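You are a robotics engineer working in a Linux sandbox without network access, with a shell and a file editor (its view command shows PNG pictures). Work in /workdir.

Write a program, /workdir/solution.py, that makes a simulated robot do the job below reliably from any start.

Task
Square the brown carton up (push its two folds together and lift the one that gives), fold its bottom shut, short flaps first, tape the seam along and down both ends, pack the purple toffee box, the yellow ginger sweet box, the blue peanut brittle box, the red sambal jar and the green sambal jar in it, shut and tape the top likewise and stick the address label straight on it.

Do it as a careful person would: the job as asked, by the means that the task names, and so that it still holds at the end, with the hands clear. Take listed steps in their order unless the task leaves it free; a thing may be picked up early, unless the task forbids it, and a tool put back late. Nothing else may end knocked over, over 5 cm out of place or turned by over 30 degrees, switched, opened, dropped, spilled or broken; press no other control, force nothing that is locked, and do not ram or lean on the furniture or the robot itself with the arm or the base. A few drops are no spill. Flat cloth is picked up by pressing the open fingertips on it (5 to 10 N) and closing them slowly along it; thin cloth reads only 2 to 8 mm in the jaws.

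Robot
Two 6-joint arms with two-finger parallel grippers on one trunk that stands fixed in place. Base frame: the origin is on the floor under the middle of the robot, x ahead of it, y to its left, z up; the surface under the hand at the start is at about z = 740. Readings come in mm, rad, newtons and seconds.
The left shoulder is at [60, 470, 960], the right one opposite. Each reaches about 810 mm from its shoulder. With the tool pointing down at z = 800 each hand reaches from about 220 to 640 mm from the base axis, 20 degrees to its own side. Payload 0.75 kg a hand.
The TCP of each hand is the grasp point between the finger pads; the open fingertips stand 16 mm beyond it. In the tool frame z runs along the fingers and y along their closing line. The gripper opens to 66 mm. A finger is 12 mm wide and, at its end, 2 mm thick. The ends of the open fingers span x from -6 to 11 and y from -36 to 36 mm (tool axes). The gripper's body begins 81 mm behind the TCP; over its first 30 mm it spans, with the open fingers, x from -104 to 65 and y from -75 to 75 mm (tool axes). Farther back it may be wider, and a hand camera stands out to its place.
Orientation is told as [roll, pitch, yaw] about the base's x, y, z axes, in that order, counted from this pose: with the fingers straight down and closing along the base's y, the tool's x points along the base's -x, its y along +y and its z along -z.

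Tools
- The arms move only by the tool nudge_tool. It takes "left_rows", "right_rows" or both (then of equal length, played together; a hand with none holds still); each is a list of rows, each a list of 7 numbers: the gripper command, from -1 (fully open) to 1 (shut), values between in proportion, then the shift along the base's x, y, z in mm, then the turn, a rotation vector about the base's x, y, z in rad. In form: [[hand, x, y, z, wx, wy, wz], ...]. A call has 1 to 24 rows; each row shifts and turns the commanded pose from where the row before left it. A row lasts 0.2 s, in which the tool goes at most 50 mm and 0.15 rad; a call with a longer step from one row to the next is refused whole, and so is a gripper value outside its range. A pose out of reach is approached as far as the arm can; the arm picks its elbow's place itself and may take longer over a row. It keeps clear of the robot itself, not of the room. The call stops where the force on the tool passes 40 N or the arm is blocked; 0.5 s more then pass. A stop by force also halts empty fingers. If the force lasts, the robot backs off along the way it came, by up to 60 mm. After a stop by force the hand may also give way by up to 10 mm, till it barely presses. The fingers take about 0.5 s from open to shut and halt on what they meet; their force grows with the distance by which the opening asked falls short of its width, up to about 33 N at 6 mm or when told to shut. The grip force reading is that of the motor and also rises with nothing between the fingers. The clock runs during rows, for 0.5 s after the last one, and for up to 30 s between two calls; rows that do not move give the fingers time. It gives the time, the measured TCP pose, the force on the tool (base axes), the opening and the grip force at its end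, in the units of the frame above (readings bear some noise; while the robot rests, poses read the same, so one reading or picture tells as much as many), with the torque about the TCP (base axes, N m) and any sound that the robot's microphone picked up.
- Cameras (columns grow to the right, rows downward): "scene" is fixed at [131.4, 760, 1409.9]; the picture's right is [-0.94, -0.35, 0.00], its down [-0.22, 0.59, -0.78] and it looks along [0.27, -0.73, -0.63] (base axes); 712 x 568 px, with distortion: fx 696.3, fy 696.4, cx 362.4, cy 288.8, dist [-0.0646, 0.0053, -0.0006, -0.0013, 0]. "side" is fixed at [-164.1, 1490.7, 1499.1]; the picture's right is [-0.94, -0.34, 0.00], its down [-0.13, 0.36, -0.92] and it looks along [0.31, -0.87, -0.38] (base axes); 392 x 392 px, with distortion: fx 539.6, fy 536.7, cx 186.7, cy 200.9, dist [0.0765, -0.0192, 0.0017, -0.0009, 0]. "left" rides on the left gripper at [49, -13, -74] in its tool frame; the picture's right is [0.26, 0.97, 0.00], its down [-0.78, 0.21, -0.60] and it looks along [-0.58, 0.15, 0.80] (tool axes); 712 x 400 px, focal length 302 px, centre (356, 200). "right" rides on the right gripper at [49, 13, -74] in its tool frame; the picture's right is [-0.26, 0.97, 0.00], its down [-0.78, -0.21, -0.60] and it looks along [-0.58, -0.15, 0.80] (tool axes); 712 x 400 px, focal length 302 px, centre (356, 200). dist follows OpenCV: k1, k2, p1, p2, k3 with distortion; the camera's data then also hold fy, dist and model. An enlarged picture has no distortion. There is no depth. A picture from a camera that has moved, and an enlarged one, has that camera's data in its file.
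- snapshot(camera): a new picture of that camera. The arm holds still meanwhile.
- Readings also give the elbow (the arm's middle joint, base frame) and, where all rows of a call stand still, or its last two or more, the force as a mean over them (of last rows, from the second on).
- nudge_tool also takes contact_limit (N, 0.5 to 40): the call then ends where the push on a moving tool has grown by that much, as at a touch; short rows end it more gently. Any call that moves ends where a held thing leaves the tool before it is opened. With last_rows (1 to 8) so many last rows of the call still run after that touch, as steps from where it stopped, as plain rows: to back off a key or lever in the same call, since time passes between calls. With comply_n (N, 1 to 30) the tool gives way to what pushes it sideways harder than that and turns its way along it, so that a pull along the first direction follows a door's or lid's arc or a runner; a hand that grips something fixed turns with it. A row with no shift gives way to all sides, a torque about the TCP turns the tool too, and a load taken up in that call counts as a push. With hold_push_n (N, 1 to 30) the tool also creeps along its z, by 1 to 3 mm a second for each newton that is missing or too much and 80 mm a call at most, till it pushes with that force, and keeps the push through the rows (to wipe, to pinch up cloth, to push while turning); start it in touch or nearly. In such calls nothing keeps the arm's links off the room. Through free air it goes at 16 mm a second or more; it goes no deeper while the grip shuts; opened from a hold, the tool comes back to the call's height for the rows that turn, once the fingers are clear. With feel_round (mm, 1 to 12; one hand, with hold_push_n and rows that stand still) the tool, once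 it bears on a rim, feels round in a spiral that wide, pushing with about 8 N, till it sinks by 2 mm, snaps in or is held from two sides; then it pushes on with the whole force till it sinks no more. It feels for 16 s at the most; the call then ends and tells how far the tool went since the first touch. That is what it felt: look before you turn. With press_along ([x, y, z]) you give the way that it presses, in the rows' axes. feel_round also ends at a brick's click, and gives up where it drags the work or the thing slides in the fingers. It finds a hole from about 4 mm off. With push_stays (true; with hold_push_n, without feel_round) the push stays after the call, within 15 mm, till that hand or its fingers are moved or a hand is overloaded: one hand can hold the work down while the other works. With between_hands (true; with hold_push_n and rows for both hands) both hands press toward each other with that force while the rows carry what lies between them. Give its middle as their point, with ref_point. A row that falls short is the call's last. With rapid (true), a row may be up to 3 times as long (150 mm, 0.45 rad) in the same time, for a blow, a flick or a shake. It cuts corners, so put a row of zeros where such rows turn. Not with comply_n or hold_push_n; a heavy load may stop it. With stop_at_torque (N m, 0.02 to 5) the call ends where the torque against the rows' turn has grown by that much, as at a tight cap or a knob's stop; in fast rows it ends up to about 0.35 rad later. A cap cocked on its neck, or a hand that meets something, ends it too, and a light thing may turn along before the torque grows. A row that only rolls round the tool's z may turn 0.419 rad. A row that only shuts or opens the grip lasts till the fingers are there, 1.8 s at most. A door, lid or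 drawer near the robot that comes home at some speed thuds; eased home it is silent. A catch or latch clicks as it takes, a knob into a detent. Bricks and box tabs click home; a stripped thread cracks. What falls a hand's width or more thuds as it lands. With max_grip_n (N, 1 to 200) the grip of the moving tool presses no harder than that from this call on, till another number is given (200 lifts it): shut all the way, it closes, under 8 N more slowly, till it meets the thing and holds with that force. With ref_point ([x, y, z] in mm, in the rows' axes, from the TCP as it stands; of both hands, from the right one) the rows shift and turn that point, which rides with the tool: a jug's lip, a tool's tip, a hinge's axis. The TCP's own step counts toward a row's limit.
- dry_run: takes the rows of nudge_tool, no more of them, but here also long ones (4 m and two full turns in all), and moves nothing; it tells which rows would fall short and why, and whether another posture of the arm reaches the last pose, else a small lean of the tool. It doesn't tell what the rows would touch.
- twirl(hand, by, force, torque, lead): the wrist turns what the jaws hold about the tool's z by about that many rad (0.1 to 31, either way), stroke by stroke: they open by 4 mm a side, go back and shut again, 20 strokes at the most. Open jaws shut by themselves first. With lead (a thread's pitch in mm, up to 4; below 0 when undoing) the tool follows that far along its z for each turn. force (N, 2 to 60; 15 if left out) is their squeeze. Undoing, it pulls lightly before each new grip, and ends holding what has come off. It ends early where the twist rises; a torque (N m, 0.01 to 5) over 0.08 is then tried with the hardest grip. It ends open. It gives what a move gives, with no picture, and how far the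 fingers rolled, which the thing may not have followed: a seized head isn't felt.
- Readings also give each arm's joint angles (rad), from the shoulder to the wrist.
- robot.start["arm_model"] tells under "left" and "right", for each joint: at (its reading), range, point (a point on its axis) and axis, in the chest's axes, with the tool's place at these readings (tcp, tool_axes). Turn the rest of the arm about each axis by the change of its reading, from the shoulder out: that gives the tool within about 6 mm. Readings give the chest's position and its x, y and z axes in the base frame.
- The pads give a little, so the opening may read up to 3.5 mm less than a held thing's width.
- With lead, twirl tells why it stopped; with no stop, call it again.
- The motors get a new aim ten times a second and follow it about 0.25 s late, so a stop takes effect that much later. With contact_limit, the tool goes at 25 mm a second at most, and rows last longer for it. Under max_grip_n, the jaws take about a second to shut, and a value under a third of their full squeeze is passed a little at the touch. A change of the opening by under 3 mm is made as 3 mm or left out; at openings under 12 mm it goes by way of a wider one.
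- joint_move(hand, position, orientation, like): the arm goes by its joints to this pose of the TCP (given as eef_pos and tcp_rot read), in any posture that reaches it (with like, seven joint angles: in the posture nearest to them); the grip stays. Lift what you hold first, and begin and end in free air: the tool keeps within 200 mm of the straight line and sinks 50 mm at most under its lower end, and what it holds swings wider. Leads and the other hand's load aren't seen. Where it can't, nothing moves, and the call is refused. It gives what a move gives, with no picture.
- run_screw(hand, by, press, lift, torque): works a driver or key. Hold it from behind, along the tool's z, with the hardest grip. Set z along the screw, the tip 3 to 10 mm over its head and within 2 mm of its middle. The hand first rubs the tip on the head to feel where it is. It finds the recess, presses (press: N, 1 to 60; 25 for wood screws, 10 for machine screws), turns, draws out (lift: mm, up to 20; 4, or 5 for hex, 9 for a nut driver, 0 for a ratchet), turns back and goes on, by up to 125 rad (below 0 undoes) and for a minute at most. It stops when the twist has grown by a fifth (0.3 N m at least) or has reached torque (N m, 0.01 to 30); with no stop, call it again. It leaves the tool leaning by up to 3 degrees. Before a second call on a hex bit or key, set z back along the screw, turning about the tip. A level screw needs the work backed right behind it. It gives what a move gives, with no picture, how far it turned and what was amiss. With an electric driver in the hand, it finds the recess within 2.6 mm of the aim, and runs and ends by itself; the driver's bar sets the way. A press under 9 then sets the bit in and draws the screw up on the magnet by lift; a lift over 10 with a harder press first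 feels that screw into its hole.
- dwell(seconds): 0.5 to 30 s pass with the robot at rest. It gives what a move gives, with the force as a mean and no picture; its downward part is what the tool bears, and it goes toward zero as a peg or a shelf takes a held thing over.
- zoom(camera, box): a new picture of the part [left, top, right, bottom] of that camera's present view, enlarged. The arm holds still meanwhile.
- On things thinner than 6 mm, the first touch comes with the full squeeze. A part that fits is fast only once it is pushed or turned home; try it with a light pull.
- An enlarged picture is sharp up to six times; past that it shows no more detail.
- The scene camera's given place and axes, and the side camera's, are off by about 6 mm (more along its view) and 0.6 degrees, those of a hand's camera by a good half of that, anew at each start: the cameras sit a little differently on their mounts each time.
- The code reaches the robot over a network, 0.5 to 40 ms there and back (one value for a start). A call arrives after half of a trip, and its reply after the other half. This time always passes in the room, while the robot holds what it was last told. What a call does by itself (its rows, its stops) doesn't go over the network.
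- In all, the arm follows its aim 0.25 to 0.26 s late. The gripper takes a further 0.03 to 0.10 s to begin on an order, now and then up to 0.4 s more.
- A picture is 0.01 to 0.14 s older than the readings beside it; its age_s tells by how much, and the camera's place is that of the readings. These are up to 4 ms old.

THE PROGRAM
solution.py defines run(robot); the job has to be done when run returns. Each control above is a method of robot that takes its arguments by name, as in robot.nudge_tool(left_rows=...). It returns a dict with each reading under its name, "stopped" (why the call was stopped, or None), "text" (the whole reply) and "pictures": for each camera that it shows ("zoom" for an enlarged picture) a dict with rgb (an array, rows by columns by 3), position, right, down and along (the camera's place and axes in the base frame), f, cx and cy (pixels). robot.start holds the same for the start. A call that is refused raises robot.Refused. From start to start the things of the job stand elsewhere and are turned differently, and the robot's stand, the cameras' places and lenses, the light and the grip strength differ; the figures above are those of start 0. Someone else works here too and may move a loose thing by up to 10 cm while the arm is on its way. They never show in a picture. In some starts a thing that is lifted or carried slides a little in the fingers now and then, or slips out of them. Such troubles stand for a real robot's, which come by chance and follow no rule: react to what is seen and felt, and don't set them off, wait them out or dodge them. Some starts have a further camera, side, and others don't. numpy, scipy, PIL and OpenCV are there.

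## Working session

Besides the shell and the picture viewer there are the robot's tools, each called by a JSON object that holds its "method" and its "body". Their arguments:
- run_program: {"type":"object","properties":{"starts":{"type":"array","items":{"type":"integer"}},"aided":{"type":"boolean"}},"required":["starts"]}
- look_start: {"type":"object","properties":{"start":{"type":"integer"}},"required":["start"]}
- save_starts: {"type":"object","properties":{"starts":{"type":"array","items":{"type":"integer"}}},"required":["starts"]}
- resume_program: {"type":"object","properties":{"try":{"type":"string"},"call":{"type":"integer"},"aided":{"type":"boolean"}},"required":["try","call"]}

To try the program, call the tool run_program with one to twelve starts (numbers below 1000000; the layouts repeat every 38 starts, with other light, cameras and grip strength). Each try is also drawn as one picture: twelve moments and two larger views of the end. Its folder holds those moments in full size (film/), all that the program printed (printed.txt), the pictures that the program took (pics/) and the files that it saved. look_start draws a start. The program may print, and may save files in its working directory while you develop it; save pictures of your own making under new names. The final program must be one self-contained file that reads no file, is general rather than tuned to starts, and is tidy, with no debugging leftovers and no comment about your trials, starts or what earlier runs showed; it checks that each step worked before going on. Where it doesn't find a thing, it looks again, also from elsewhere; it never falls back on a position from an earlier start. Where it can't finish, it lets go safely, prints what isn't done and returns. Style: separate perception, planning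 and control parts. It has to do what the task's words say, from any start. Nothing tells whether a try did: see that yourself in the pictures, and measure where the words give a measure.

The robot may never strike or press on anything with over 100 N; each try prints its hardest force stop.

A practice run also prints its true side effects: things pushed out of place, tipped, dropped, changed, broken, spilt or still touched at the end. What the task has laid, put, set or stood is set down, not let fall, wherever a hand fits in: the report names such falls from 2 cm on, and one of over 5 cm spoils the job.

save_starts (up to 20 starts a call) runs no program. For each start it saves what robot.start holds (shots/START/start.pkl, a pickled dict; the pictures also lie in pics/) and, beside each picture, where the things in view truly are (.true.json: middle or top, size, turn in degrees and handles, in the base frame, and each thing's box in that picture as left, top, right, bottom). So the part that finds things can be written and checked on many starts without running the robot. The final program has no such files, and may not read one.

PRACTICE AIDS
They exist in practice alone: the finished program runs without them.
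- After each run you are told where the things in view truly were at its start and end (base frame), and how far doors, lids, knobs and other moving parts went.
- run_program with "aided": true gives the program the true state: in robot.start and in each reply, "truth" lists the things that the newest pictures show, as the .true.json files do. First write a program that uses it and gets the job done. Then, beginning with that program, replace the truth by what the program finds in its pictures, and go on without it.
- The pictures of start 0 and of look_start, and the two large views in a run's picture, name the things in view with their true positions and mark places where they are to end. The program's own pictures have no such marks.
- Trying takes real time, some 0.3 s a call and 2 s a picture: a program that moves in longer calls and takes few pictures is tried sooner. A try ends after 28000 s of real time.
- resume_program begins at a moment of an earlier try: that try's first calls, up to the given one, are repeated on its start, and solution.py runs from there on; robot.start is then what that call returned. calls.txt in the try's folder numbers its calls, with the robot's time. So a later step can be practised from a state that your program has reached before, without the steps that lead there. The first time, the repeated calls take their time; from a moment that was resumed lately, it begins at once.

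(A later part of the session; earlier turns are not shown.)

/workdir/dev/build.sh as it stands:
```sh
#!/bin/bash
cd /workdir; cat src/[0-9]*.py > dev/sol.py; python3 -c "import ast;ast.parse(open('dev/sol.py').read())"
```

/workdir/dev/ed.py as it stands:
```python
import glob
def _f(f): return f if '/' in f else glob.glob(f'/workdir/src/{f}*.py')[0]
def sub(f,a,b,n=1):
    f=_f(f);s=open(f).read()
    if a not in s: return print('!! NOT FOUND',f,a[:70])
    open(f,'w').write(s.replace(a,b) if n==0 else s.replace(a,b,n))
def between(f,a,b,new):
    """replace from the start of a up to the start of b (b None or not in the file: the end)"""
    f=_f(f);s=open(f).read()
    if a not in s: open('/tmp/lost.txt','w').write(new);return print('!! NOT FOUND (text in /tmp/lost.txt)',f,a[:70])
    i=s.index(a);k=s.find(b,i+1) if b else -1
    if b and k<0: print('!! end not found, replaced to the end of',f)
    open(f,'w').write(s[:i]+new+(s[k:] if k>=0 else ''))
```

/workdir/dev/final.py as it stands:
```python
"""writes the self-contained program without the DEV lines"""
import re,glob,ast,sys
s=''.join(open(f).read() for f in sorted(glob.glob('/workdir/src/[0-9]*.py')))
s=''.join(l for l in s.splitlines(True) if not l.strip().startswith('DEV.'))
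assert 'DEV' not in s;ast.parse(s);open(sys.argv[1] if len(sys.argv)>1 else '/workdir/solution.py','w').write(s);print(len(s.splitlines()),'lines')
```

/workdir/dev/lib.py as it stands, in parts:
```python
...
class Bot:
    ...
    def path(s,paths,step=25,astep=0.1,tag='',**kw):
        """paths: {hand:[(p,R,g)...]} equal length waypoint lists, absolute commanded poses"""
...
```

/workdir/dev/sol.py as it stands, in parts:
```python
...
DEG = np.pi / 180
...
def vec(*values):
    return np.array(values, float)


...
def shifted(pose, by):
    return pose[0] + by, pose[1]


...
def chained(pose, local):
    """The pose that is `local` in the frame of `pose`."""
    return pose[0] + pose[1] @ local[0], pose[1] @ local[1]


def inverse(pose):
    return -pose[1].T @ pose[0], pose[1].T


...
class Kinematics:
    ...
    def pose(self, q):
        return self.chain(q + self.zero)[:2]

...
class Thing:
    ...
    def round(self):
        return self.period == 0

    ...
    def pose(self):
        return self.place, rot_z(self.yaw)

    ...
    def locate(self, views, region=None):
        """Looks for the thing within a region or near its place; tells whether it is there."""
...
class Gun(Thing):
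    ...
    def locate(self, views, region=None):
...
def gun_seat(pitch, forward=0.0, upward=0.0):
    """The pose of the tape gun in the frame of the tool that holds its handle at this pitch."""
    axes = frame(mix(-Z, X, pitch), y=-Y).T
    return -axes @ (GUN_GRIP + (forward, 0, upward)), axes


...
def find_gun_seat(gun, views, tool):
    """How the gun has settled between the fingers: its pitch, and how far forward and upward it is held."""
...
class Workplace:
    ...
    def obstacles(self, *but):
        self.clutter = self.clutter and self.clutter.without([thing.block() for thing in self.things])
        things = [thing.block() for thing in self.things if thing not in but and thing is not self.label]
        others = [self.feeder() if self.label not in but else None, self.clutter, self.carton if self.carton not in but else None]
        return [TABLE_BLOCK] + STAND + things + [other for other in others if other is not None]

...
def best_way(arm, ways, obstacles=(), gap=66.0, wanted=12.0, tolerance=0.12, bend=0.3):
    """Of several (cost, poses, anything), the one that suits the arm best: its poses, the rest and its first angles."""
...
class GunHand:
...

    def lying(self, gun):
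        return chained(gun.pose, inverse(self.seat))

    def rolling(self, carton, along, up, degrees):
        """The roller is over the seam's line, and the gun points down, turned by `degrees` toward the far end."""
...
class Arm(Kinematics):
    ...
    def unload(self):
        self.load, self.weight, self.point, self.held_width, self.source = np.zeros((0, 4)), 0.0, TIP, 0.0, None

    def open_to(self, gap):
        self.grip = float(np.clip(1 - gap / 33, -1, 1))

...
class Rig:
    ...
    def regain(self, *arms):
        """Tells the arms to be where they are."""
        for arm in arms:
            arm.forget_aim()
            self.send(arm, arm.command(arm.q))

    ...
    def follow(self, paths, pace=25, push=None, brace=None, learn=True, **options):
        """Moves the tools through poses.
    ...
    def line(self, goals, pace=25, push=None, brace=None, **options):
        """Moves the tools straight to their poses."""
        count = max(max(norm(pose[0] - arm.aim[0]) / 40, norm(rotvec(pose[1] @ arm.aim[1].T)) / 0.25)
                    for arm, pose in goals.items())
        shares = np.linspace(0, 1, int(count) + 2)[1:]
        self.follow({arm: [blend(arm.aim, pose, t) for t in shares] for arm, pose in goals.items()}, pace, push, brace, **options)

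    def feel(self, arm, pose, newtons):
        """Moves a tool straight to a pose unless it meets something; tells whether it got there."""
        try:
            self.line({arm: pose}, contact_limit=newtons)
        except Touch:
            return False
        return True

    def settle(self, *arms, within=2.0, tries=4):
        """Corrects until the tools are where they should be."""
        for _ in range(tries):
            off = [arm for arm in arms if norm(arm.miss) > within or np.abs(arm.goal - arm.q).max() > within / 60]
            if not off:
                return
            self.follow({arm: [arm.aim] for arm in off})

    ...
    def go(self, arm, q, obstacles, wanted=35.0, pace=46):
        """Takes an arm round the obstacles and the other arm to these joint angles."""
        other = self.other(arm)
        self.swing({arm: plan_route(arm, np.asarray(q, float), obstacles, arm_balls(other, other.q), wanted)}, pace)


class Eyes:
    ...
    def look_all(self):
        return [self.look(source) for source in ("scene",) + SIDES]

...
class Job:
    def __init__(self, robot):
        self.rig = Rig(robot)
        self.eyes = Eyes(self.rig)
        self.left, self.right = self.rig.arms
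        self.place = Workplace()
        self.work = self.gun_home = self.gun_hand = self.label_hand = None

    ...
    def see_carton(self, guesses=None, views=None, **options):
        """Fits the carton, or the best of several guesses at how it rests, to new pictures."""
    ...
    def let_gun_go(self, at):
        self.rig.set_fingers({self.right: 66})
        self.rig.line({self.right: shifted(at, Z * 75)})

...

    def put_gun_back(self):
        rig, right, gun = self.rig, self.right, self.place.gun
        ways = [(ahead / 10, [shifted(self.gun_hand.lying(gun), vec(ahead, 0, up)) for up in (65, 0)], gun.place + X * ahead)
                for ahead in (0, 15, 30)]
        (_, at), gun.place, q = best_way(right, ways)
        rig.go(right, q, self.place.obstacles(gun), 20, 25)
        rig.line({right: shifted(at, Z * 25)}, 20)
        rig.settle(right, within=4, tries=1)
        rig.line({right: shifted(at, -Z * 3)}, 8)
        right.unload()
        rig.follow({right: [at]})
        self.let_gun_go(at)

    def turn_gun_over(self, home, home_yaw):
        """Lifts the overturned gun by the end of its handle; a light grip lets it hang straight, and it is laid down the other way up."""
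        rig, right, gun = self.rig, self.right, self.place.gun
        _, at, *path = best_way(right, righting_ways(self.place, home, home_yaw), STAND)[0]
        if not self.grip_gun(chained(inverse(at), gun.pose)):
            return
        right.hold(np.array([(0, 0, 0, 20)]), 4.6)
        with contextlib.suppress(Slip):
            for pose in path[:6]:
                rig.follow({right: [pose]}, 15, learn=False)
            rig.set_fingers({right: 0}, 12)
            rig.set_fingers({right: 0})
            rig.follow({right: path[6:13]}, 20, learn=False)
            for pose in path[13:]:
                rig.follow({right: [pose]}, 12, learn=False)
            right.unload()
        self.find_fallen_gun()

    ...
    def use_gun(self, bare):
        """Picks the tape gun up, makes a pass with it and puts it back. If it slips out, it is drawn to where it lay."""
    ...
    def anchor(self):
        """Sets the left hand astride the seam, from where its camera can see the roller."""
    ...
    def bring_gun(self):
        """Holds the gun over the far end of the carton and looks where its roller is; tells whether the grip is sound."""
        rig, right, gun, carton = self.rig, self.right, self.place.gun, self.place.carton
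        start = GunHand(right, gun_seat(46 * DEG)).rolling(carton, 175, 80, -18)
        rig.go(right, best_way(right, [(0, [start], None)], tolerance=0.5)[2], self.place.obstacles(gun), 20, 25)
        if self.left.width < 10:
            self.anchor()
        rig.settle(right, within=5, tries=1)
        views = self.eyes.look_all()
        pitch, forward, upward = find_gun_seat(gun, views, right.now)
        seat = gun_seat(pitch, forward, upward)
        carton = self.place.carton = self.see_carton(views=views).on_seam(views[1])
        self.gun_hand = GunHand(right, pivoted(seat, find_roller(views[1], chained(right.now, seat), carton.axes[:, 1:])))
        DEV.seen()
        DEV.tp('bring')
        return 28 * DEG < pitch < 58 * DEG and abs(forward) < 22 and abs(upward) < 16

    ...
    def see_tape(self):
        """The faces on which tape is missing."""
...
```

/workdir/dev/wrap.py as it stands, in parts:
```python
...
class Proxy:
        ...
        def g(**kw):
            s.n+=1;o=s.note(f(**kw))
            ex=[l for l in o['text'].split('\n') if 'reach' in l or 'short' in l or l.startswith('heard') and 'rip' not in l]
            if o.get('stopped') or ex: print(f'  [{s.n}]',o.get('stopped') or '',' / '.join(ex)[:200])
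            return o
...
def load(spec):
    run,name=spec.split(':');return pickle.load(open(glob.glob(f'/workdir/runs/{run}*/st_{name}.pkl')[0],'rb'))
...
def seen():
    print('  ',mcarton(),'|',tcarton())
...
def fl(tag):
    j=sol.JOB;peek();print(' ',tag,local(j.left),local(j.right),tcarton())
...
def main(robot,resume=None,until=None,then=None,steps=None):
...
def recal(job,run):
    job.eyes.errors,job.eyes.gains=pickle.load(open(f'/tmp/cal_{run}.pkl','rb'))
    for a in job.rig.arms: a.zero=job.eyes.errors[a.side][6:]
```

```bash
cd /workdir; cat runs/144*/log.txt | cut -c1-150
```

```text
  LAG right 254
   seat 42.05 [ 2.4 32.3] 52677.0 0.91
   M[345 -31 876] yaw-37 cor90 up[90 90 90 90] lo[0 0 0 0] sh1.00 | T[299, -98, 876] -36/90 w89,88~ B 90 90 90 90 T -0 0~ 10~ 2~
   seam -1.0 0.0 0.43
   roller [5.8 6.6] 1810.6 0.99
   M[344 -32 876] yaw-37 cor90 up[90 90 90 90] lo[0 0 0 0] sh0.00 | T[299, -98, 876] -36/90 w89,88~ B 90 90 90 90 T -0 0~ 10~ 2~
  bring R[179  28  79]m[0 1 1] f [1.6 1.5 1.7] true[175  27  80] ax[1 3] t-19 w22 T[299, -98, 876] -36/90 
   gunfound (27227, 0.96)
   gun 21.7 [ 1.  -2.3  0.2]
   seat 48.74 [-1.3  1.5] 48553.0 0.91
   M[344 -31 876] yaw-37 cor90 up[90 90 90 90] lo[0 0 0 0] sh1.00 | T[299, -98, 876] -36/90 w88,88~ B 90 90 90 90 T -0 0~ 10~ 2~
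   seam -1.0 0.23 0.41
   roller [7.6 3.5] 1909.8 0.99
   M[344 -32 876] yaw-37 cor90 up[90 90 90 90] lo[0 0 0 0] sh0.00 | T[299, -98, 876] -36/90 w88,88~ B 90 90 90 90 T -0 0~ 10~ 2~
  bring R[173  19  76]m[2 0 3] f [1.7 1.4 1.9] true[171  23  78] ax[-3 -6] t-18 w22 T[299, -98, 876] -36/90 
  [136   2 -19  35] R[135  -1   0]m[0 1 2] f [5.4 1.4 0.6] true[137   4  -2] ax[-1  1] t-18 w22 T[299, -98, 876] -36/90 
  [136  13 -19  40] R[135  -2  10]m[1 2 3] f [ 3.7  0.2 -1. ] true[138   2   8] ax[0 1] t-17 w22 T[299, -98, 876] -36/90  rip
  [136  38 -19  40] R[134  -1  36]m[1 1 2] f [ 3.6  0.5 -0.7] true[138   1  35] ax[-1  1] t-17 w22 T[299, -98, 876] -36/90 
  [136  38 -19  48] R[135   0  39]m[ 1  0 -1] f [5.3 1.8 0.3] true[137   4  36] ax[-1  0] t-17 w22 T[299, -98, 876] -36/90  rip
  [136  44 -19  25] R[135  -1  45]m[ 1  1 -1] f [ 1.5 -1.3 -0.9] true[138   1  44] ax[0 1] t-17 w22 T[299, -98, 876] -36/90 
  [136  69 -12   5] R[134   0  67]m[2 0 2] f [ 0.6 -0.1  0. ] true[135   5  65] ax[0 1] t-10 w22 T[299, -98, 876] -36/90 
  [104  70  -5   0] R[104   0  67]m[-1  0  3] f [0.6 2.  0.1] true[105   5  67] ax[0 1] t-3 w22 T[299, -98, 876] -36/90 
  [103  65  -3  40] R[105   0  64]m[-2  0  1] f [0.9 2.2 4.9] true[104   5  64] ax[-1  0] t-1 w22 T[299, -98, 876] -36/90  rip
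  [107  65  -3  60] R[104  -1  64]m[3 1 1] f [-0.7 -1.9  4.4] true[101   3  65] ax[0 1] t-3 w22 T[299, -98, 876] -36/90 
  [107  65  -3  60] R[106   0  63]m[1 0 2] f [0.6 1.5 7.4] true[101   3  64] ax[-1  1] t-4 w22 T[299, -98, 876] -36/90 
  [80 65  2 60] R[85  0 63]m[-5  0  2] f [1.1 1.6 5.9] true[81  2 65] ax[-1  1] t2 w22 T[299, -98, 876] -36/90  rip
  [45 65  8 60] R[51  1 64]m[-6 -1  1] f [1.2 1.9 5.2] true[46  1 64] ax[-1  1] t8 w22 T[299, -98, 876] -36/90  rip
  [20 65 13 60] R[23 -1 65]m[-3  1  0] f [ 1.1 -0.7  5.4] true[18 -5 65] ax[-1  1] t13 w22 T[301, -94, 876] -36/90  rip
  [-8 65 20 60] R[-4 -2 64]m[-4  2  1] f [ 1.4 -0.8  4.9] true[-9 -4 65] ax[-1  1] t20 w22 T[301, -94, 876] -36/90  rip
  [-40  65  28  60] R[-37  -1  65]m[-3  1  0] f [ 1.2 -0.2  6.6] true[-40  -4  65] ax[-1  0] t28 w22 T[301, -94, 876] -36/90  rip, rip
  [-75  65  37  60] R[-74  -1  64]m[-1  1  1] f [1.  0.  5.2] true[-77  -4  65] ax[-1  0] t36 w22 T[301, -94, 876] -36/90  rip
  [-98  65  43  60] R[-98  -1  65]m[0 1 0] f [1.8 1.2 4.1] true[-98  -3  66] ax[-1  0] t43 w22 T[301, -94, 876] -36/90  rip
  [-111   65   46   60] R[-109    2   63]m[-1 -2  1] f [2.8 0.8 4.1] true[-111   -1   64] ax[-1  0] t46 w22 T[301, -94, 876] -36/90  rip
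  [-132   65   50   40] R[-139   -5   55]m[9 3 9] f [-0.3  0.9  1.2] true[-140   -7   54] ax[ 1 -2] t48 w22 T[301, -94, 876] -36/90 
  [-138   45   56    0] R[-137   -1   52]m[ 2 -2 -8] f [0.1 0.8 1. ] true[-140   -1   52] ax[ 3 -3] t55 w22 T[301, -94, 876] -36/90 
  [-143   45   56    0] R[-142   -1   49]m[ 3 -2 -5] f [0.2 1.  0.5] true[-145   -2   48] ax[ 3 -3] t54 w22 T[301, -94, 876] -36/90 
  [-136   44   58   35] R[-129   -1   50]m[-3 -1 -8] f [-1.8  2.1 -0.2] true[-134   -4   48] ax[ 3 -2] t57 w22 T[301, -94, 876] -36/90 
  [-136   37   58   40] R[-128   -2   40]m[-4 -1 -4] f [-2.4  1.4 -0.1] true[-134   -2   37] ax[ 2 -2] t56 w22 T[301, -94, 876] -36/90 
  [-136   37   58   48] R[-125   -2   38]m[-7  0 -2] f [-5.9  0.5  1.2] true[-135   -6   31] ax[ 1 -1] t55 w22 T[301, -94, 876] -36/90  rip
  [-136   13   58   40] R[-126    0   15]m[-8 -2 -2] f [-3.  1.  1.] true[-134   -1    8] ax[ 1 -2] t54 w22 T[301, -94, 876] -36/90 
  [-136   13   58   48] R[-126    1   14]m[-8 -3 -1] f [-5.2  0.5  0.8] true[-134   -2    6] ax[ 1 -1] t54 w22 T[301, -94, 876] -36/90  rip
  [-136    2   58   25] R[-126    1    2]m[-8 -3  0] f [-1.5  0.6  1. ] true[-133   -1   -5] ax[ 1 -1] t55 w22 T[301, -94, 876] -36/90 
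  [403]  heard: snap
  [-240  110   10    0] R[-246   -9  101]m[8 6 7] f [-0.1  0.9  0.2] true[-256  -11  101] ax[-1 -2] t5 w22 T[301, -94, 876] -36/90  snap
  [411] stopped in row 5 (right hand): the force on the tool passed its limit at 48 N (the readings are from after the stop); the commanded pose is no
FAIL Touch('an arm could not go on: stopped in row 5 (right hand): the force on the tool passed its limit at 48 N (the readings are from after the sto
== fail 413
T[301, -94, 876] -36/90 w88,88~ B 90 90 90 90 T -0~ 0~ 10~ 1
gave up
```

```bash
cd /workdir; grep FAIL runs/144*/log.txt | cut -c170-; tail -22 runs/144*/calls.txt | tr '\n' ';'; cd dev; cat > /tmp/a.py <<'E'
from wrap import *
job,n,T=load('144_start97:fail');g=job.place.gun;r=job.right
print(g.place,g.yaw/DEG,job.gun_home,T['red tape gun'],r.now,r.width,r.load.shape)
at=job.gun_hand.lying(g);print(at)
R=pickle.load(open(glob.glob('/workdir/runs/144*/rec.pkl')[0],'rb'))
for s,sent,q,f,t in [x for x in R if x[0]=='right'][-9:]: print(r.pose(sent)[0],r.pose(q)[0],f,np.round(q/DEG))
E
PYTHONPATH=.:$PYTHONPATH python3 /tmp/a.py; ls ../runs/144*/pics | tail -5; ls ../runs/144*/film
```

```text
hen:15 > tape:2858 > use_gun:2581 > put_gun_back:2520 > line:1719 > follow:1710 > play:1670
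370 513.8 s nudge_tool;371 514.7 s nudge_tool;372 514.7 s snapshot;373 517.2 s nudge_tool;374 522.7 s nudge_tool;375 527.4 s nudge_tool;376 528.8 s nudge_tool;377 529.5 s nudge_tool;378 531.5 s nudge_tool;379 532.2 s joint_move;380 533.0 s joint_move;381 533.0 s snapshot;382 533.7 s joint_move;383 536.0 s nudge_tool;384 536.8 s joint_move;385 538.5 s nudge_tool;386 540.2 s nudge_tool;387 542.6 s nudge_tool;388 543.7 s nudge_tool;389 546.5 s nudge_tool;390 549.0 s nudge_tool;391 553.6 s nudge_tool;[ 407.5 -377.3  740. ] 0.4495861014075222 (array([ 367.6, -377. ,  740. ]), np.float64(0.02615310625875855)) {'name': 'red tape gun', 'centre': [416.0, -374.0, 772.0], 'size': [307.0, 125.0, 58.0], 'yaw': -1.0, 'tilt': 1, 'foot_top_z': [740.0, 805.0], 'handles': [[322.0, -389.0, 770.0]]} (array([ 361.8, -396.1,  764.2]), array([[ 0.6,  0. ,  0.8],
       [ 0. , -1. ,  0. ],
       [ 0.8,  0. , -0.6]])) 22.0 (6, 4)
(array([ 362.5, -394.7,  760. ]), array([[ 0.6,  0. ,  0.8],
       [ 0. , -1. ,  0. ],
       [ 0.8,  0. , -0.6]]))
[ 154.2   91.1 1201.8] [ 148.9  102.4 1165.3] [ 0.8  4.  -3.1] [ 91.  34.  28. -26.  85.  28.]
[ 154.2   91.1 1201.8] [ 148.9  101.5 1167.6] [ 0.2  4.3 -2.5] [ 91.  34.  28. -26.  85.  28.]
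[ 381.  -331.9 1155.5] [ 379.7 -329.1 1142.6] [ 1.1  2.3 -2.4] [  38.  -29.  117.  -32.   48. -111.]
[ 355.4 -400.4  827.3] [ 353.5 -398.1  826. ] [-0.9  1.7 -3.2] [  28.   10.  162. -147.   42.   -6.]
[ 366.2 -395.5  788.8] [ 357.2 -397.3  781.4] [-1.1 -0.5 -2.1] [  27.   26.  160. -153.   54.    3.]
[ 372.3 -391.8  797.8] [ 362.7 -395.8  785.7] [-1.1 -0.7 -7.8] [  27.   25.  159. -152.   52.    2.]
[ 368.6 -391.3  762.8] [ 362.4 -395.7  764.2] [2.7 1.3 9.1] [  27.   32.  158. -154.   59.    5.]
[ 362.4 -395.7  764.2] [ 361.8 -396.1  764.2] [-6.6 -1.9 21.4] [  27.   32.  158. -154.   59.    5.]
[ 368.1 -392.8  768.6] [ 361.8 -396.1  764.2] [-5.  -1.3 19.9] [  27.   32.  158. -154.   59.    5.]
406_scene.png
409_scene.json
409_scene.png
418_scene.json
418_scene.png
00_415s.png
01_437s.png
02_460s.png
03_464s.png
04_470s.png
05_474s.png
06_487s.png
07_494s.png
08_498s.png
09_505s.png
10_508s.png
11_554s.png
```

```bash
cd /workdir/dev; cat > /tmp/e.py <<'E'
from ed import *
between('56','    def put_gun_back(self):','    def turn_gun_over','''    def put_gun_back(self):
        """Lays the gun down with no more lean than keeps the gripper's body off the table; a drooping nose pivots back."""
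        rig, right, gun = self.rig, self.right, self.place.gun
        pitch, forward, upward = self.gun_grip
        at = chained(gun.pose, inverse(gun_seat(min(pitch, 47 * DEG), forward, upward + 4)))
        ways = [(ahead / 10, [shifted(at, vec(ahead, 0, up)) for up in (65, 0)], gun.place + X * ahead) for ahead in (0, 15, 30)]
        (_, at), gun.place, q = best_way(right, ways)
        rig.go(right, q, self.place.obstacles(gun), 20, 25)
        rig.line({right: shifted(at, Z * 20)}, 20)
        rig.settle(right, within=4, tries=1)
        if not rig.feel(right, shifted(at, -Z * 3), 24):
            at = right.now
        right.unload()
        rig.follow({right: [at]})
        self.let_gun_go(at)

''')
sub('56','pitch, forward, upward = find_gun_seat(gun, views, right.now)','pitch, forward, upward = self.gun_grip = find_gun_seat(gun, views, right.now)')
sub('32','''    def lying(self, gun):
        return chained(gun.pose, inverse(self.seat))

''','')
sub('50','self.work = self.gun_home = self.gun_hand = self.label_hand = None','self.work = self.gun_home = self.gun_grip = self.gun_hand = self.label_hand = None')
E
PYTHONPATH=.:$PYTHONPATH python3 /tmp/e.py; cd ..; grep -n "\.lying(" src/*; bash dev/build.sh; cat > solution.py <<'E'
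import sys,os;sys.path.insert(0,'/workdir/dev')
from wrap import *
def then(job):
    recal(job,'133_start88');rig=job.rig
    rig.regain(*rig.arms)
    for a in rig.arms: a.open_to(66);a.unload()
    job.see_carton(views=job.eyes.look_all());seen()
    job.place.gun.locate(job.eyes.look_all());print(job.place.gun.place,job.gun_home)
    job.anchor();fl('anchored');job.use_gun([1]);print(job.see_tape(),TRUTH['red tape gun'])
def run(robot): main(robot,resume='135_start88:shut_top',steps=[],then=then)
E
sed -n 594,602p runs/133_start88/calls.txt | tr '\n' ';'
```

```text
594 991.2 s dwell;595 991.3 s snapshot;596 991.3 s snapshot;597 991.4 s snapshot;598 993.9 s nudge_tool;599 994.6 s nudge_tool;600 995.5 s nudge_tool;601 996.6 s nudge_tool;602 1002.0 s nudge_tool;
```

{"method": "resume_program", "body": {"try": "133_start88", "call": 597, "aided": true}}

```text
start 88: the program ran to its end; ended at 1115 s after 107 calls; force stops 0; side effects: none; picture: runs/145_start88/film.png
truly, at the start (base frame, mm): brown carton middle [282.0, -74.0, 742.0], turned -85.0 degrees; purple toffee box middle [408.0, 164.0, 756.0], turned 11.0 degrees; brown carton inside top [238.0, -78.0, 828.0], turned -85.0 degrees; yellow ginger sweet box middle [547.0, -104.0, 755.0], turned 70.0 degrees; blue peanut brittle box middle [516.0, 76.0, 757.0], turned 168.0 degrees; red sambal jar middle [253.0, 191.0, 770.0], turned 123.0 degrees; green sambal jar middle [250.0, 297.0, 770.0], turned -153.0 degrees; address label middle [622.0, -428.0, 815.0], turned -97.0 degrees; brown carton back wall middle [296.0, -243.0, 752.0], turned to 178.0 degrees (shut 90.0, open 0.0); brown carton back top flap middle [390.0, -235.0, 752.0], turned to 0.0 degrees (shut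 90.0, open 0.0); brown carton front top flap middle [376.0, -66.0, 742.0], turned to 0.0 degrees (shut 90.0, open 0.0); brown carton left wall middle [279.0, -39.0, 749.0], turned to 2.0 degrees (shut 90.0, open 0.0); brown carton left top flap middle [369.0, -31.0, 749.0], turned to 0.0 degrees (shut 90.0, open 0.0); brown carton right wall middle [299.0, -278.0, 745.0], turned to 2.0 degrees (shut 90.0, open 0.0); brown carton right top flap middle [389.0, -271.0, 745.0], turned to -0.0 degrees (shut 90.0, open 0.0); brown carton back bottom flap middle [203.0, -251.0, 752.0], turned to 0.0 degrees (shut 90.0, open 0.0)
truly, at the end (base frame, mm): brown carton middle [361.0, -155.0, 792.0], turned 145.0 degrees; address label middle [622.0, -428.0, 815.0], turned -97.0 degrees; brown carton left top flap middle [474.0, -129.0, 839.0], turned to 90.7 degrees (shut 90.0, open 0.0); brown carton right top flap middle [345.0, -38.0, 839.0], turned to 90.0 degrees (shut 90.0, open 0.0); brown carton left wall middle [510.0, -153.0, 792.0], turned to 89.4 degrees (shut 90.0, open 0.0); brown carton right wall middle [310.0, -14.0, 792.0], turned to 89.4 degrees (shut 90.0, open 0.0); brown carton back top flap middle [434.0, -47.0, 843.0], turned to 90.3 degrees (shut 90.0, open 0.0); brown carton front top flap middle [385.0, -120.0, 843.0], turned to 90.2 degrees (shut 90.0, open 0.0); brown carton back wall middle [459.0, -12.0, 792.0], turned to 90.6 degrees (shut 90.0, open 0.0); carton leaflet middle [738.0, -50.0, 873.0], turned -89.0 degrees; label feeder middle [648.0, -431.0, 777.0], turned -97.0 degrees; red tape gun middle [399.0, -487.0, 769.0], turned 9.0 degrees
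truly, parts that move: brown carton back wall turns from 90 (shut) to 0 (open) degrees: 178 at the start, 90.6 to 178 on the way, 90.6 at the end; brown carton back top flap turns from 90 (shut) to 0 (open) degrees: 0 at the start, 0 to 90.3 on the way, 90.3 at the end; brown carton front top flap turns from 90 (shut) to 0 (open) degrees: 0 at the start, 0 to 90.3 on the way, 90.2 at the end; brown carton left wall turns from 90 (shut) to 0 (open) degrees: 2 at the start, 2 to 89.4 on the way, 89.4 at the end; brown carton left top flap turns from 90 (shut) to 0 (open) degrees: 0 at the start, 0 to 90.7 on the way, 90.7 at the end; brown carton right wall turns from 90 (shut) to 0 (open) degrees: 2 at the start, 2 to 89.4 on the way, 89.4 at the end; brown carton right top flap turns from 90 (shut) to 0 (open) degrees: -0 at the start, -0 to 90 on the way, 90 at the end; brown carton back bottom flap turns from 90 (shut) to 0 (open) degrees: 0 at the start, 0 to 0 on the way, 0 at the end
```

```bash
cd /workdir; cat runs/145*/log.txt | cut -c1-170
```

```text
  LAG right 162
   M[410 -86 794] yaw-35 cor90 up[90 90 90 90] lo[90 90 90 90] sh1.00 | T[361, -155, 792] 145/90 w89,89 B 90~ 90~ 90~ 90~ T 91 90 90 90
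   M[410 -86 794] yaw-35 cor90 up[90 90 90 90] lo[90 90 90 90] sh1.00 | T[361, -155, 792] 145/90 w89,89 B 90~ 90~ 90~ 90~ T 91 90 90 90
   gunfound (1851, 0.97)
[ 404.6 -486.1  740. ] (array([ 382.2, -481.1,  740. ]), np.float64(0.05092423869945417))
  anchored L[-59   1  55]m[-1 -1 -1]F[ 0 -1 19] R[176   1  85]m[ 0  1 -1]F[0 3 0] T[361, -155, 792] 145/90 w89,89 B 90~ 90~ 90~ 90~ T 91 90 90 90
   gunfound (28058, 0.97)
   gun 21.8 [-2.  -0.9 -0.1]
   seat 35.85 [0.6 3.8] 44141.0 0.97
   M[411 -83 794] yaw-33 cor90 up[90 90 90 90] lo[90 90 90 90] sh0.99 | T[361, -155, 792] 145/90 w89,89 B 90~ 90~ 90~ 90~ T 91 90 90 90
   seam -14.5 5.27 0.03
   roller [10.6  1.7] 1705.0 0.94
   M[411 -83 794] yaw-33 cor90 up[90 90 90 90] lo[90 90 90 90] sh0.99 | T[361, -155, 792] 145/90 w89,89 B 90~ 90~ 90~ 90~ T 91 90 90 90
  bring R[173 -26  85]m[ 2 -1 -3] f [-1.2 -0.4 -0.7] true[176 -12  87] ax[2 4] t-18 w22 T[361, -155, 792] 145/90  rip rip rip rip rip, rip rip rip rip, rip rip, rip rip r
  [136   2 -19  35] R[134   2   3]m[ 2 -2 -1] f [ 4.6 -0.4  1.7] true[136  13   5] ax[ 2 -1] t-18 w22 T[361, -155, 792] 145/90  rip
  [136  13 -19  40] R[132   0  13]m[4 0 0] f [ 3.   0.2 -0.6] true[135  13  15] ax[ 2 -1] t-18 w22 T[361, -155, 792] 145/90  rip
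  [136  38 -19  40] R[132   0  38]m[4 0 0] f [ 3.5 -1.7 -0.5] true[134  12  40] ax[ 2 -1] t-18 w22 T[361, -155, 792] 145/90  rip
  [136  44 -19  25] R[132   0  46]m[ 4  0 -2] f [ 1.6 -0.3 -1. ] true[134  12  47] ax[ 2 -1] t-18 w22 T[361, -155, 792] 145/90 
  [136  69 -12   5] R[128   2  69]m[ 7 -2  0] f [0.9 0.9 1.3] true[131  13  71] ax[ 2 -1] t-11 w22 T[361, -155, 792] 145/90 
  [104  70  -5   0] R[103   2  72]m[ 0 -2 -2] f [0.5 0.4 1.3] true[107  13  74] ax[ 2 -2] t-3 w22 T[361, -155, 792] 145/90 
  [103  65  -3  40] R[104  -2  63]m[-2  2  2] f [0.  0.8 1.2] true[108   9  65] ax[ 2 -1] t-1 w22 T[361, -155, 792] 145/90 
  [107  65  -3  60] R[108  -3  62]m[-2  3  3] f [-0.1 -0.4  3.2] true[110   7  65] ax[ 3 -1] t-2 w22 T[361, -155, 792] 145/90  rip
  [107  65  -3  60] R[109  -2  63]m[-2  2  2] f [0.1 1.3 5.6] true[110   7  66] ax[ 2 -1] t-3 w22 T[361, -155, 792] 145/90 
  [80 65  2 60] R[84 -2 61]m[-4  2  4] f [0.8 1.8 6.6] true[85  7 65] ax[ 2 -1] t2 w22 T[361, -155, 792] 145/90  rip
  [45 65  8 60] R[47 -1 63]m[-2  1  2] f [0.9 2.1 5.6] true[47  5 65] ax[2 0] t8 w22 T[361, -155, 792] 145/90  rip, rip
  [20 65 13 60] R[22 -3 62]m[-2  3  3] f [0.8 1.5 5.6] true[20  2 65] ax[2 0] t13 w22 T[361, -155, 792] 145/90  rip
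  [-8 65 20 60] R[-6 -4 62]m[-2  4  3] f [1.1 1.8 7. ] true[-6  2 65] ax[ 2 -1] t20 w22 T[361, -155, 792] 145/90  rip, rip
  [-40  65  28  60] R[-36  -4  62]m[-4  4  3] f [0.8 0.3 7.9] true[-39  -1  65] ax[2 0] t28 w22 T[361, -155, 792] 145/90  rip
  [-75  65  37  60] R[-72  -5  61]m[-3  5  4] f [ 1.1 -0.2  5.9] true[-71  -3  66] ax[3 0] t37 w22 T[361, -155, 792] 145/90  rip, rip
  [-98  65  43  60] R[-95  -2  61]m[-3  2  4] f [ 1.5 -0.2  7.1] true[-98  -1  64] ax[3 0] t43 w22 T[361, -155, 792] 145/90  rip
  [-111   65   46   60] R[-110   -1   61]m[-1  1  4] f [ 0.8 -0.7  6.9] true[-110    0   66] ax[3 0] t46 w22 T[361, -155, 792] 145/90  rip
  [-132   65   50   40] R[-136   -6   51]m[ 4  6 14] f [ 0.3 -0.8 -0.2] true[-138   -6   54] ax[3 0] t49 w22 T[361, -155, 792] 145/90 
  [-138   45   56    0] R[-138    1   48]m[ 1 -1 -3] f [ 0.6  0.1 -0.3] true[-140    0   51] ax[3 0] t56 w22 T[361, -155, 792] 145/90 
  [-136   44   58   35] R[-133    1   50]m[-3 -1 -6] f [-3.4 -0.4  0.6] true[-136   -1   52] ax[3 0] t58 w22 T[361, -155, 792] 145/90 
  [-136   37   58   40] R[-133    1   43]m[-3 -1 -6] f [-3.   0.1 -0.1] true[-137    0   45] ax[3 0] t58 w22 T[361, -155, 792] 145/90  rip
  [-136   13   58   40] R[-133   -2   14]m[-3  2 -1] f [-4.5  0.2  1.2] true[-136   -4   16] ax[2 0] t57 w22 T[361, -155, 792] 145/90  rip
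  [-136    2   58   25] R[-132   -2    3]m[-3  2  0] f [-3.1  0.4  1. ] true[-136   -2    5] ax[2 0] t57 w22 T[361, -155, 792] 145/90 
  [761]  heard: snap
  [-240  110   10    0] R[-243   -4  104]m[3 3 6] f [-0.1  0.4 -1.8] true[-244  -10  108] ax[2 1] t9 w22 T[361, -155, 792] 145/90  snap
   M[410 -86 794] yaw-35 cor90 up[90 90 90 90] lo[90 90 90 90] sh1.00 | T[361, -155, 792] 145/90 w89,89 B 90~ 90~ 90~ 90~ T 91 90 90 90
   tape [20 21 24 25 26 25 26 27 26 27 26 27 27 27 25 26 24 24 24 26 26 27 27 27 28 28 28 27 26 24 23 21 19 18 17 16 15] {-1: array([31., 30., 31., 32.], dtype=float32), 
[] {'name': 'red tape gun', 'centre': [399.0, -487.0, 769.0], 'size': [307.0, 125.0, 58.0], 'yaw': 9.0, 'tilt': 0, 'foot_top_z': [740.0, 798.0], 'handles': [[310.0, -519.
== then 779
```

```bash
cd /workdir; grep -n "def on_seam" -A32 src/24_carton*; grep -n "def bare_faces" -A40 src/24_carton*; grep -h "^   seam [-0-9]" runs/*/log.txt | awk '{print $2,$3,$4}' > /tmp/s.txt; python3 -c "
import numpy as np
a=np.loadtxt('/tmp/s.txt');print(len(a));print(np.percentile(a,[0,2,5,25,50,75,95,98,100],axis=0).round(2));print(a[a[:,2]<0.25])"
```

```text
173:    def on_seam(self, view):
174-        """The carton moved sideways and turned so that its seam is where a view from close above shows it."""
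175-        along, across = np.arange(-100, 116, 2.0), np.arange(-36, 36, 0.5)
176-        grid = self.grid(along, across, TOP)
177-        shade = np.log(view.rgb_at(grid).mean(axis=2) + 10)
178-        card = np.isin(view.colours_at(grid), (CARD, ORANGE))
179-        ridge = np.minimum(np.roll(shade, 7, 1), np.roll(shade, -7, 1)) - shade
180-        ridge = cv2.blur(np.clip(ridge, 0, 0.5) * np.roll(card, 9, 1) * np.roll(card, -9, 1), (3, 1))
181-        lines = [(offset, slope) for offset in np.arange(-16, 16, 0.5) for slope in np.arange(-0.1, 0.1, 0.004)]
182-        scores = [ridge[np.arange(len(along)), np.searchsorted(across, offset + slope * along - 0.25)].mean() for offset, slope in lines]
183-        offset, slope = lines[int(np.argmax(scores))]
184-        DEV.say('seam', offset, slope / DEG, max(scores))
185-        return self.changed(self.axes[:, 1] * offset, slope) if max(scores) > 0.05 else self
155:    def bare_faces(self, near, far):
156-        """Where views of the two ends show no tape: on the near wall (-1), the top (0) or the far wall (1)."""
157-        top = np.max([redness(view, self.grid(np.arange(-108, 109, 6.0), ACROSS_TAPE, TOP)) for view in (near, far)], axis=0)
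158-        walls = {end: redness(view, self.grid(END * end, ACROSS_TAPE, vec(14, 18, 32, 36)).swapaxes(0, 1))
159-                 for end, view in ((-1, near), (1, far))}
160-        DEV.say('tape', np.round(top * 100).astype(int), {k: np.round(v * 100) for k, v in walls.items()})
161-        return [face for face, red in {0: top, **walls}.items() if np.maximum(red[1:], red[:-1]).min() < 0.06]
162-
163-    def right_way_up(self, views):
164-        """With only its bottom shut, the carton has the same outline when it is turned end over end; the tape tells which it is."""
165-        def tape(grid):
166-            return max(np.median(redness(view, grid)) for view in views)
167-
168-        if abs(self.axes[2, 2]) > 0.9:
169-            return self.resting(np.pi * (tape(self.resting(np.pi).grid(np.arange(-108, 109, 6.0), ACROSS_TAPE, -TOP)) > 0.075))
170-        twins = self, self.rolled(np.pi, self.at(0, 0, FLAP / 2))
171-        return max(twins, key=lambda twin: tape(twin.grid(END * twin.axes[2, 0], ACROSS_TAPE, np.arange(-42, -15, 4.0)).swapaxes(0, 1)))
172-
173-    def on_seam(self, view):
174-        """The carton moved sideways and turned so that its seam is where a view from close above shows it."""
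175-        along, across = np.arange(-100, 116, 2.0), np.arange(-36, 36, 0.5)
176-        grid = self.grid(along, across, TOP)
177-        shade = np.log(view.rgb_at(grid).mean(axis=2) + 10)
178-        card = np.isin(view.colours_at(grid), (CARD, ORANGE))
179-        ridge = np.minimum(np.roll(shade, 7, 1), np.roll(shade, -7, 1)) - shade
180-        ridge = cv2.blur(np.clip(ridge, 0, 0.5) * np.roll(card, 9, 1) * np.roll(card, -9, 1), (3, 1))
181-        lines = [(offset, slope) for offset in np.arange(-16, 16, 0.5) for slope in np.arange(-0.1, 0.1, 0.004)]
182-        scores = [ridge[np.arange(len(along)), np.searchsorted(across, offset + slope * along - 0.25)].mean() for offset, slope in lines]
183-        offset, slope = lines[int(np.argmax(scores))]
184-        DEV.say('seam', offset, slope / DEG, max(scores))
185-        return self.changed(self.axes[:, 1] * offset, slope) if max(scores) > 0.05 else self
70
[[-14.5   -5.73   0.03]
 [ -5.81  -5.47   0.22]
 [ -5.28  -3.36   0.34]
 [ -2.    -1.09   0.38]
 [ -1.     0.     0.4 ]
 [  0.5    0.92   0.42]
 [  2.5    2.29   0.45]
 [  4.     3.52   0.45]
 [  6.     5.27   0.49]]
[[  1.5    1.6    0.14]
 [-14.5    5.27   0.03]]
```

```bash
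cd /workdir; sed -i 's/if max(scores) > 0.05 else self/if max(scores) > 0.09 else self/' src/24_carton.py; bash dev/build.sh; python3 dev/final.py; python3 dev/unused.py; cp solution.py dev/cand4.py; grep -c DEV solution.py; wc -l solution.py
```

```text
2871 lines
unused []
undefined set()
attr never read set()
longest 148
0
2871 solution.py
```

{"method": "run_program", "body": {"starts": [100,101,102,103,104,105,106,107,108,109,110,112]}}

```text
start 100: the program ran to its end; ended at 1033 s after 627 calls; force stops 0; side effects: none; picture: runs/146_start100/film.png
truly, at the start (base frame, mm): brown carton middle [363.0, 60.0, 742.0], turned -76.0 degrees; purple toffee box middle [313.0, 363.0, 756.0], turned 84.0 degrees; brown carton inside top [319.0, 49.0, 828.0], turned -76.0 degrees; yellow ginger sweet box middle [486.0, 272.0, 755.0], turned 117.0 degrees; blue peanut brittle box middle [585.0, 95.0, 757.0], turned 8.0 degrees; red sambal jar middle [386.0, 434.0, 770.0], turned 170.0 degrees; green sambal jar middle [502.0, 397.0, 770.0], turned -180.0 degrees; address label middle [650.0, -203.0, 815.0], turned -101.0 degrees; red tape gun middle [496.0, -403.0, 769.0], turned -9.0 degrees; brown carton left top flap middle [441.0, 116.0, 749.0], turned to 0.0 degrees (shut 90.0, open 0.0); brown carton left wall middle [354.0, 94.0, 749.0], turned to 2.0 degrees (shut 90.0, open 0.0); brown carton front top flap middle [454.0, 82.0, 742.0], turned to 0.0 degrees (shut 90.0, open 0.0); brown carton left bottom flap middle [267.0, 72.0, 749.0], turned to 0.0 degrees (shut 90.0, open 0.0); brown carton front bottom flap middle [271.0, 37.0, 742.0], turned to 0.0 degrees (shut 90.0, open 0.0)
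truly, at the end (base frame, mm): brown carton middle [310.0, -98.0, 792.0], turned 142.0 degrees; purple toffee box middle [381.0, 2.0, 763.0], turned 143.0 degrees; brown carton inside top [363.0, -29.0, 748.0], turned 142.0 degrees; yellow ginger sweet box middle [376.0, 20.0, 794.0], turned 143.0 degrees; blue peanut brittle box middle [332.0, -63.0, 765.0], turned 142.0 degrees; red sambal jar middle [321.0, 67.0, 777.0], turned -165.0 degrees; green sambal jar middle [269.0, -4.0, 777.0], turned -128.0 degrees; address label middle [336.0, -65.0, 845.0], turned 53.0 degrees; red tape gun middle [492.0, -404.0, 769.0], turned -7.0 degrees; brown carton left top flap middle [423.0, -77.0, 839.0], turned to 90.0 degrees (shut 90.0, open 0.0); brown carton front top flap middle [336.0, -64.0, 843.0], turned to 90.2 degrees (shut 90.0, open 0.0); brown carton left wall middle [457.0, -103.0, 792.0], turned to 88.4 degrees (shut 90.0, open 0.0); brown carton right top flap middle [300.0, 21.0, 839.0], turned to 89.9 degrees (shut 90.0, open 0.0); brown carton back top flap middle [386.0, 8.0, 843.0], turned to 90.2 degrees (shut 90.0, open 0.0); brown carton back wall middle [413.0, 42.0, 792.0], turned to 91.6 degrees (shut 90.0, open 0.0)
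truly, parts that move: brown carton left top flap turns from 90 (shut) to 0 (open) degrees: 0 at the start, 0 to 147.6 on the way, 90 at the end; brown carton left wall turns from 90 (shut) to 0 (open) degrees: 2 at the start, 2 to 135 on the way, 88.4 at the end; brown carton front top flap turns from 90 (shut) to 0 (open) degrees: 0 at the start, -0.2 to 90.3 on the way, 90.2 at the end; brown carton left bottom flap turns from 90 (shut) to 0 (open) degrees: 0 at the start, 0 to 143.8 on the way, 89.7 at the end; brown carton front bottom flap turns from 90 (shut) to 0 (open) degrees: 0 at the start, 0 to 90.3 on the way, 90 at the end; brown carton back top flap turns from 90 (shut) to 0 (open) degrees: 0 at the start, -0.6 to 90.3 on the way, 90.2 at the end; brown carton back wall turns from 90 (shut) to 0 (open) degrees: 178 at the start, 45 to 178 on the way, 91.6 at the end; brown carton right bottom flap turns from 90 (shut) to 0 (open) degrees: -0 at the start, -0 to 149.3 on the way, 89.9 at the end
The carton is packed, taped and labelled.

start 101: the program ran to its end; ended at 998 s after 600 calls; force stops 0; side effects: none; picture: runs/146_start101/film.png
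truly, at the start (base frame, mm): brown carton middle [365.0, 135.0, 742.0], turned -90.0 degrees; purple toffee box middle [394.0, 378.0, 756.0], turned -52.0 degrees; brown carton inside top [320.0, 135.0, 828.0], turned -90.0 degrees; yellow ginger sweet box middle [579.0, 189.0, 755.0], turned -85.0 degrees; blue peanut brittle box middle [558.0, 445.0, 757.0], turned 104.0 degrees; red sambal jar middle [390.0, 479.0, 770.0], turned 171.0 degrees; green sambal jar middle [253.0, 486.0, 770.0], turned -95.0 degrees; address label middle [585.0, -200.0, 815.0], turned -90.0 degrees; brown carton back wall middle [365.0, -35.0, 752.0], turned to 178.0 degrees (shut 90.0, open 0.0); brown carton back bottom flap middle [271.0, -35.0, 752.0], turned to 0.0 degrees (shut 90.0, open 0.0); brown carton back top flap middle [459.0, -35.0, 752.0], turned to 0.0 degrees (shut 90.0, open 0.0); brown carton right bottom flap middle [275.0, -70.0, 745.0], turned to -0.0 degrees (shut 90.0, open 0.0); brown carton right top flap middle [455.0, -70.0, 745.0], turned to -0.0 degrees (shut 90.0, open 0.0); brown carton front bottom flap middle [271.0, 135.0, 742.0], turned to 0.0 degrees (shut 90.0, open 0.0); brown carton left wall middle [365.0, 170.0, 749.0], turned to 2.0 degrees (shut 90.0, open 0.0); brown carton left bottom flap middle [275.0, 170.0, 749.0], turned to 0.0 degrees (shut 90.0, open 0.0)
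truly, at the end (base frame, mm): brown carton middle [306.0, -92.0, 792.0], turned 144.0 degrees; purple toffee box middle [378.0, 11.0, 763.0], turned -35.0 degrees; brown carton inside top [358.0, -22.0, 748.0], turned 144.0 degrees; yellow ginger sweet box middle [372.0, 26.0, 794.0], turned 145.0 degrees; blue peanut brittle box middle [329.0, -55.0, 765.0], turned -35.0 degrees; red sambal jar middle [317.0, 73.0, 777.0], turned -163.0 degrees; green sambal jar middle [261.0, -3.0, 777.0], turned -131.0 degrees; address label middle [329.0, -54.0, 846.0], turned 55.0 degrees; red tape gun middle [376.0, -323.0, 769.0], turned 1.0 degrees; brown carton left top flap middle [418.0, -68.0, 839.0], turned to 90.0 degrees (shut 90.0, open 0.0); brown carton front top flap middle [332.0, -57.0, 843.0], turned to 90.2 degrees (shut 90.0, open 0.0); brown carton back top flap middle [379.0, 17.0, 843.0], turned to 90.2 degrees (shut 90.0, open 0.0); brown carton back wall middle [404.0, 52.0, 792.0], turned to 92.1 degrees (shut 90.0, open 0.0); brown carton right top flap middle [293.0, 28.0, 839.0], turned to 90.0 degrees (shut 90.0, open 0.0); brown carton left wall middle [454.0, -92.0, 792.0], turned to 87.9 degrees (shut 90.0, open 0.0)
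truly, parts that move: brown carton back wall turns from 90 (shut) to 0 (open) degrees: 178 at the start, 45 to 178 on the way, 92.1 at the end; brown carton back bottom flap turns from 90 (shut) to 0 (open) degrees: 0 at the start, -2.3 to 90.3 on the way, 90 at the end; brown carton back top flap turns from 90 (shut) to 0 (open) degrees: 0 at the start, -0.5 to 90.3 on the way, 90.2 at the end; brown carton right bottom flap turns from 90 (shut) to 0 (open) degrees: -0 at the start, -0 to 146.2 on the way, 89.7 at the end; brown carton right top flap turns from 90 (shut) to 0 (open) degrees: -0 at the start, -0 to 98.9 on the way, 90 at the end; brown carton front bottom flap turns from 90 (shut) to 0 (open) degrees: 0 at the start, 0 to 90.3 on the way, 90 at the end; brown carton left wall turns from 90 (shut) to 0 (open) degrees: 2 at the start, 2 to 135 on the way, 87.9 at the end; brown carton left bottom flap turns from 90 (shut) to 0 (open) degrees: 0 at the start, 0 to 152.1 on the way, 89.7 at the end
The carton is packed, taped and labelled.

start 102: the program ran to its end; ended at 1004 s after 599 calls; force stops 0; side effects: none; picture: runs/146_start102/film.png
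truly, at the start (base frame, mm): brown carton middle [465.0, 85.0, 742.0], turned -90.0 degrees; purple toffee box middle [489.0, 298.0, 756.0], turned -166.0 degrees; brown carton inside top [420.0, 85.0, 828.0], turned -90.0 degrees; yellow ginger sweet box middle [442.0, 471.0, 755.0], turned 134.0 degrees; blue peanut brittle box middle [679.0, 365.0, 757.0], turned 179.0 degrees; red sambal jar middle [332.0, 299.0, 770.0], turned 37.0 degrees; green sambal jar middle [319.0, 446.0, 770.0], turned -176.0 degrees; address label middle [685.0, -250.0, 815.0], turned -90.0 degrees; brown carton back bottom flap middle [371.0, -85.0, 752.0], turned to 0.0 degrees (shut 90.0, open 0.0); brown carton front bottom flap middle [371.0, 85.0, 742.0], turned to 0.0 degrees (shut 90.0, open 0.0); brown carton left bottom flap middle [375.0, 120.0, 749.0], turned to 0.0 degrees (shut 90.0, open 0.0); brown carton right bottom flap middle [375.0, -120.0, 745.0], turned to -0.0 degrees (shut 90.0, open 0.0); brown carton back wall middle [465.0, -85.0, 752.0], turned to 178.0 degrees (shut 90.0, open 0.0); brown carton left wall middle [465.0, 120.0, 749.0], turned to 2.0 degrees (shut 90.0, open 0.0); brown carton right wall middle [465.0, -120.0, 745.0], turned to 2.0 degrees (shut 90.0, open 0.0); brown carton back top flap middle [559.0, -85.0, 752.0], turned to 0.0 degrees (shut 90.0, open 0.0)
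truly, at the end (base frame, mm): brown carton middle [350.0, -165.0, 792.0], turned 141.0 degrees; purple toffee box middle [423.0, -61.0, 763.0], turned -38.0 degrees; brown carton inside top [404.0, -97.0, 748.0], turned 141.0 degrees; yellow ginger sweet box middle [418.0, -48.0, 794.0], turned 143.0 degrees; blue peanut brittle box middle [373.0, -126.0, 765.0], turned -37.0 degrees; red sambal jar middle [365.0, 7.0, 777.0], turned 109.0 degrees; green sambal jar middle [312.0, -70.0, 777.0], turned 169.0 degrees; address label middle [371.0, -128.0, 845.0], turned 51.0 degrees; red tape gun middle [471.0, -372.0, 769.0], turned 5.0 degrees; brown carton front top flap middle [377.0, -131.0, 843.0], turned to 90.2 degrees (shut 90.0, open 0.0); brown carton left top flap middle [462.0, -146.0, 839.0], turned to 90.0 degrees (shut 90.0, open 0.0); brown carton left wall middle [496.0, -172.0, 792.0], turned to 87.7 degrees (shut 90.0, open 0.0); brown carton back top flap middle [427.0, -59.0, 843.0], turned to 90.2 degrees (shut 90.0, open 0.0); brown carton front bottom flap middle [377.0, -131.0, 742.0], turned to 90.0 degrees (shut 90.0, open 0.0); brown carton right top flap middle [341.0, -45.0, 839.0], turned to 90.0 degrees (shut 90.0, open 0.0); brown carton left bottom flap middle [462.0, -146.0, 745.0], turned to 89.7 degrees (shut 90.0, open 0.0)
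truly, parts that move: brown carton back bottom flap turns from 90 (shut) to 0 (open) degrees: 0 at the start, -2.2 to 90.3 on the way, 90 at the end; brown carton front bottom flap turns from 90 (shut) to 0 (open) degrees: 0 at the start, -2.2 to 90.3 on the way, 90 at the end; brown carton left bottom flap turns from 90 (shut) to 0 (open) degrees: 0 at the start, 0 to 149.8 on the way, 89.7 at the end; brown carton right bottom flap turns from 90 (shut) to 0 (open) degrees: -0 at the start, -0 to 146.3 on the way, 89.7 at the end; brown carton back wall turns from 90 (shut) to 0 (open) degrees: 178 at the start, 45 to 178 on the way, 92.3 at the end; brown carton left wall turns from 90 (shut) to 0 (open) degrees: 2 at the start, 2 to 135 on the way, 87.7 at the end; brown carton right wall turns from 90 (shut) to 0 (open) degrees: 2 at the start, 2 to 135 on the way, 87.7 at the end; brown carton back top flap turns from 90 (shut) to 0 (open) degrees: 0 at the start, -4.2 to 90.3 on the way, 90.2 at the end
The carton is packed, taped and labelled.

start 103: the program ran to its end; ended at 1042 s after 621 calls; force stops 0; side effects: none; picture: runs/146_start103/film.png
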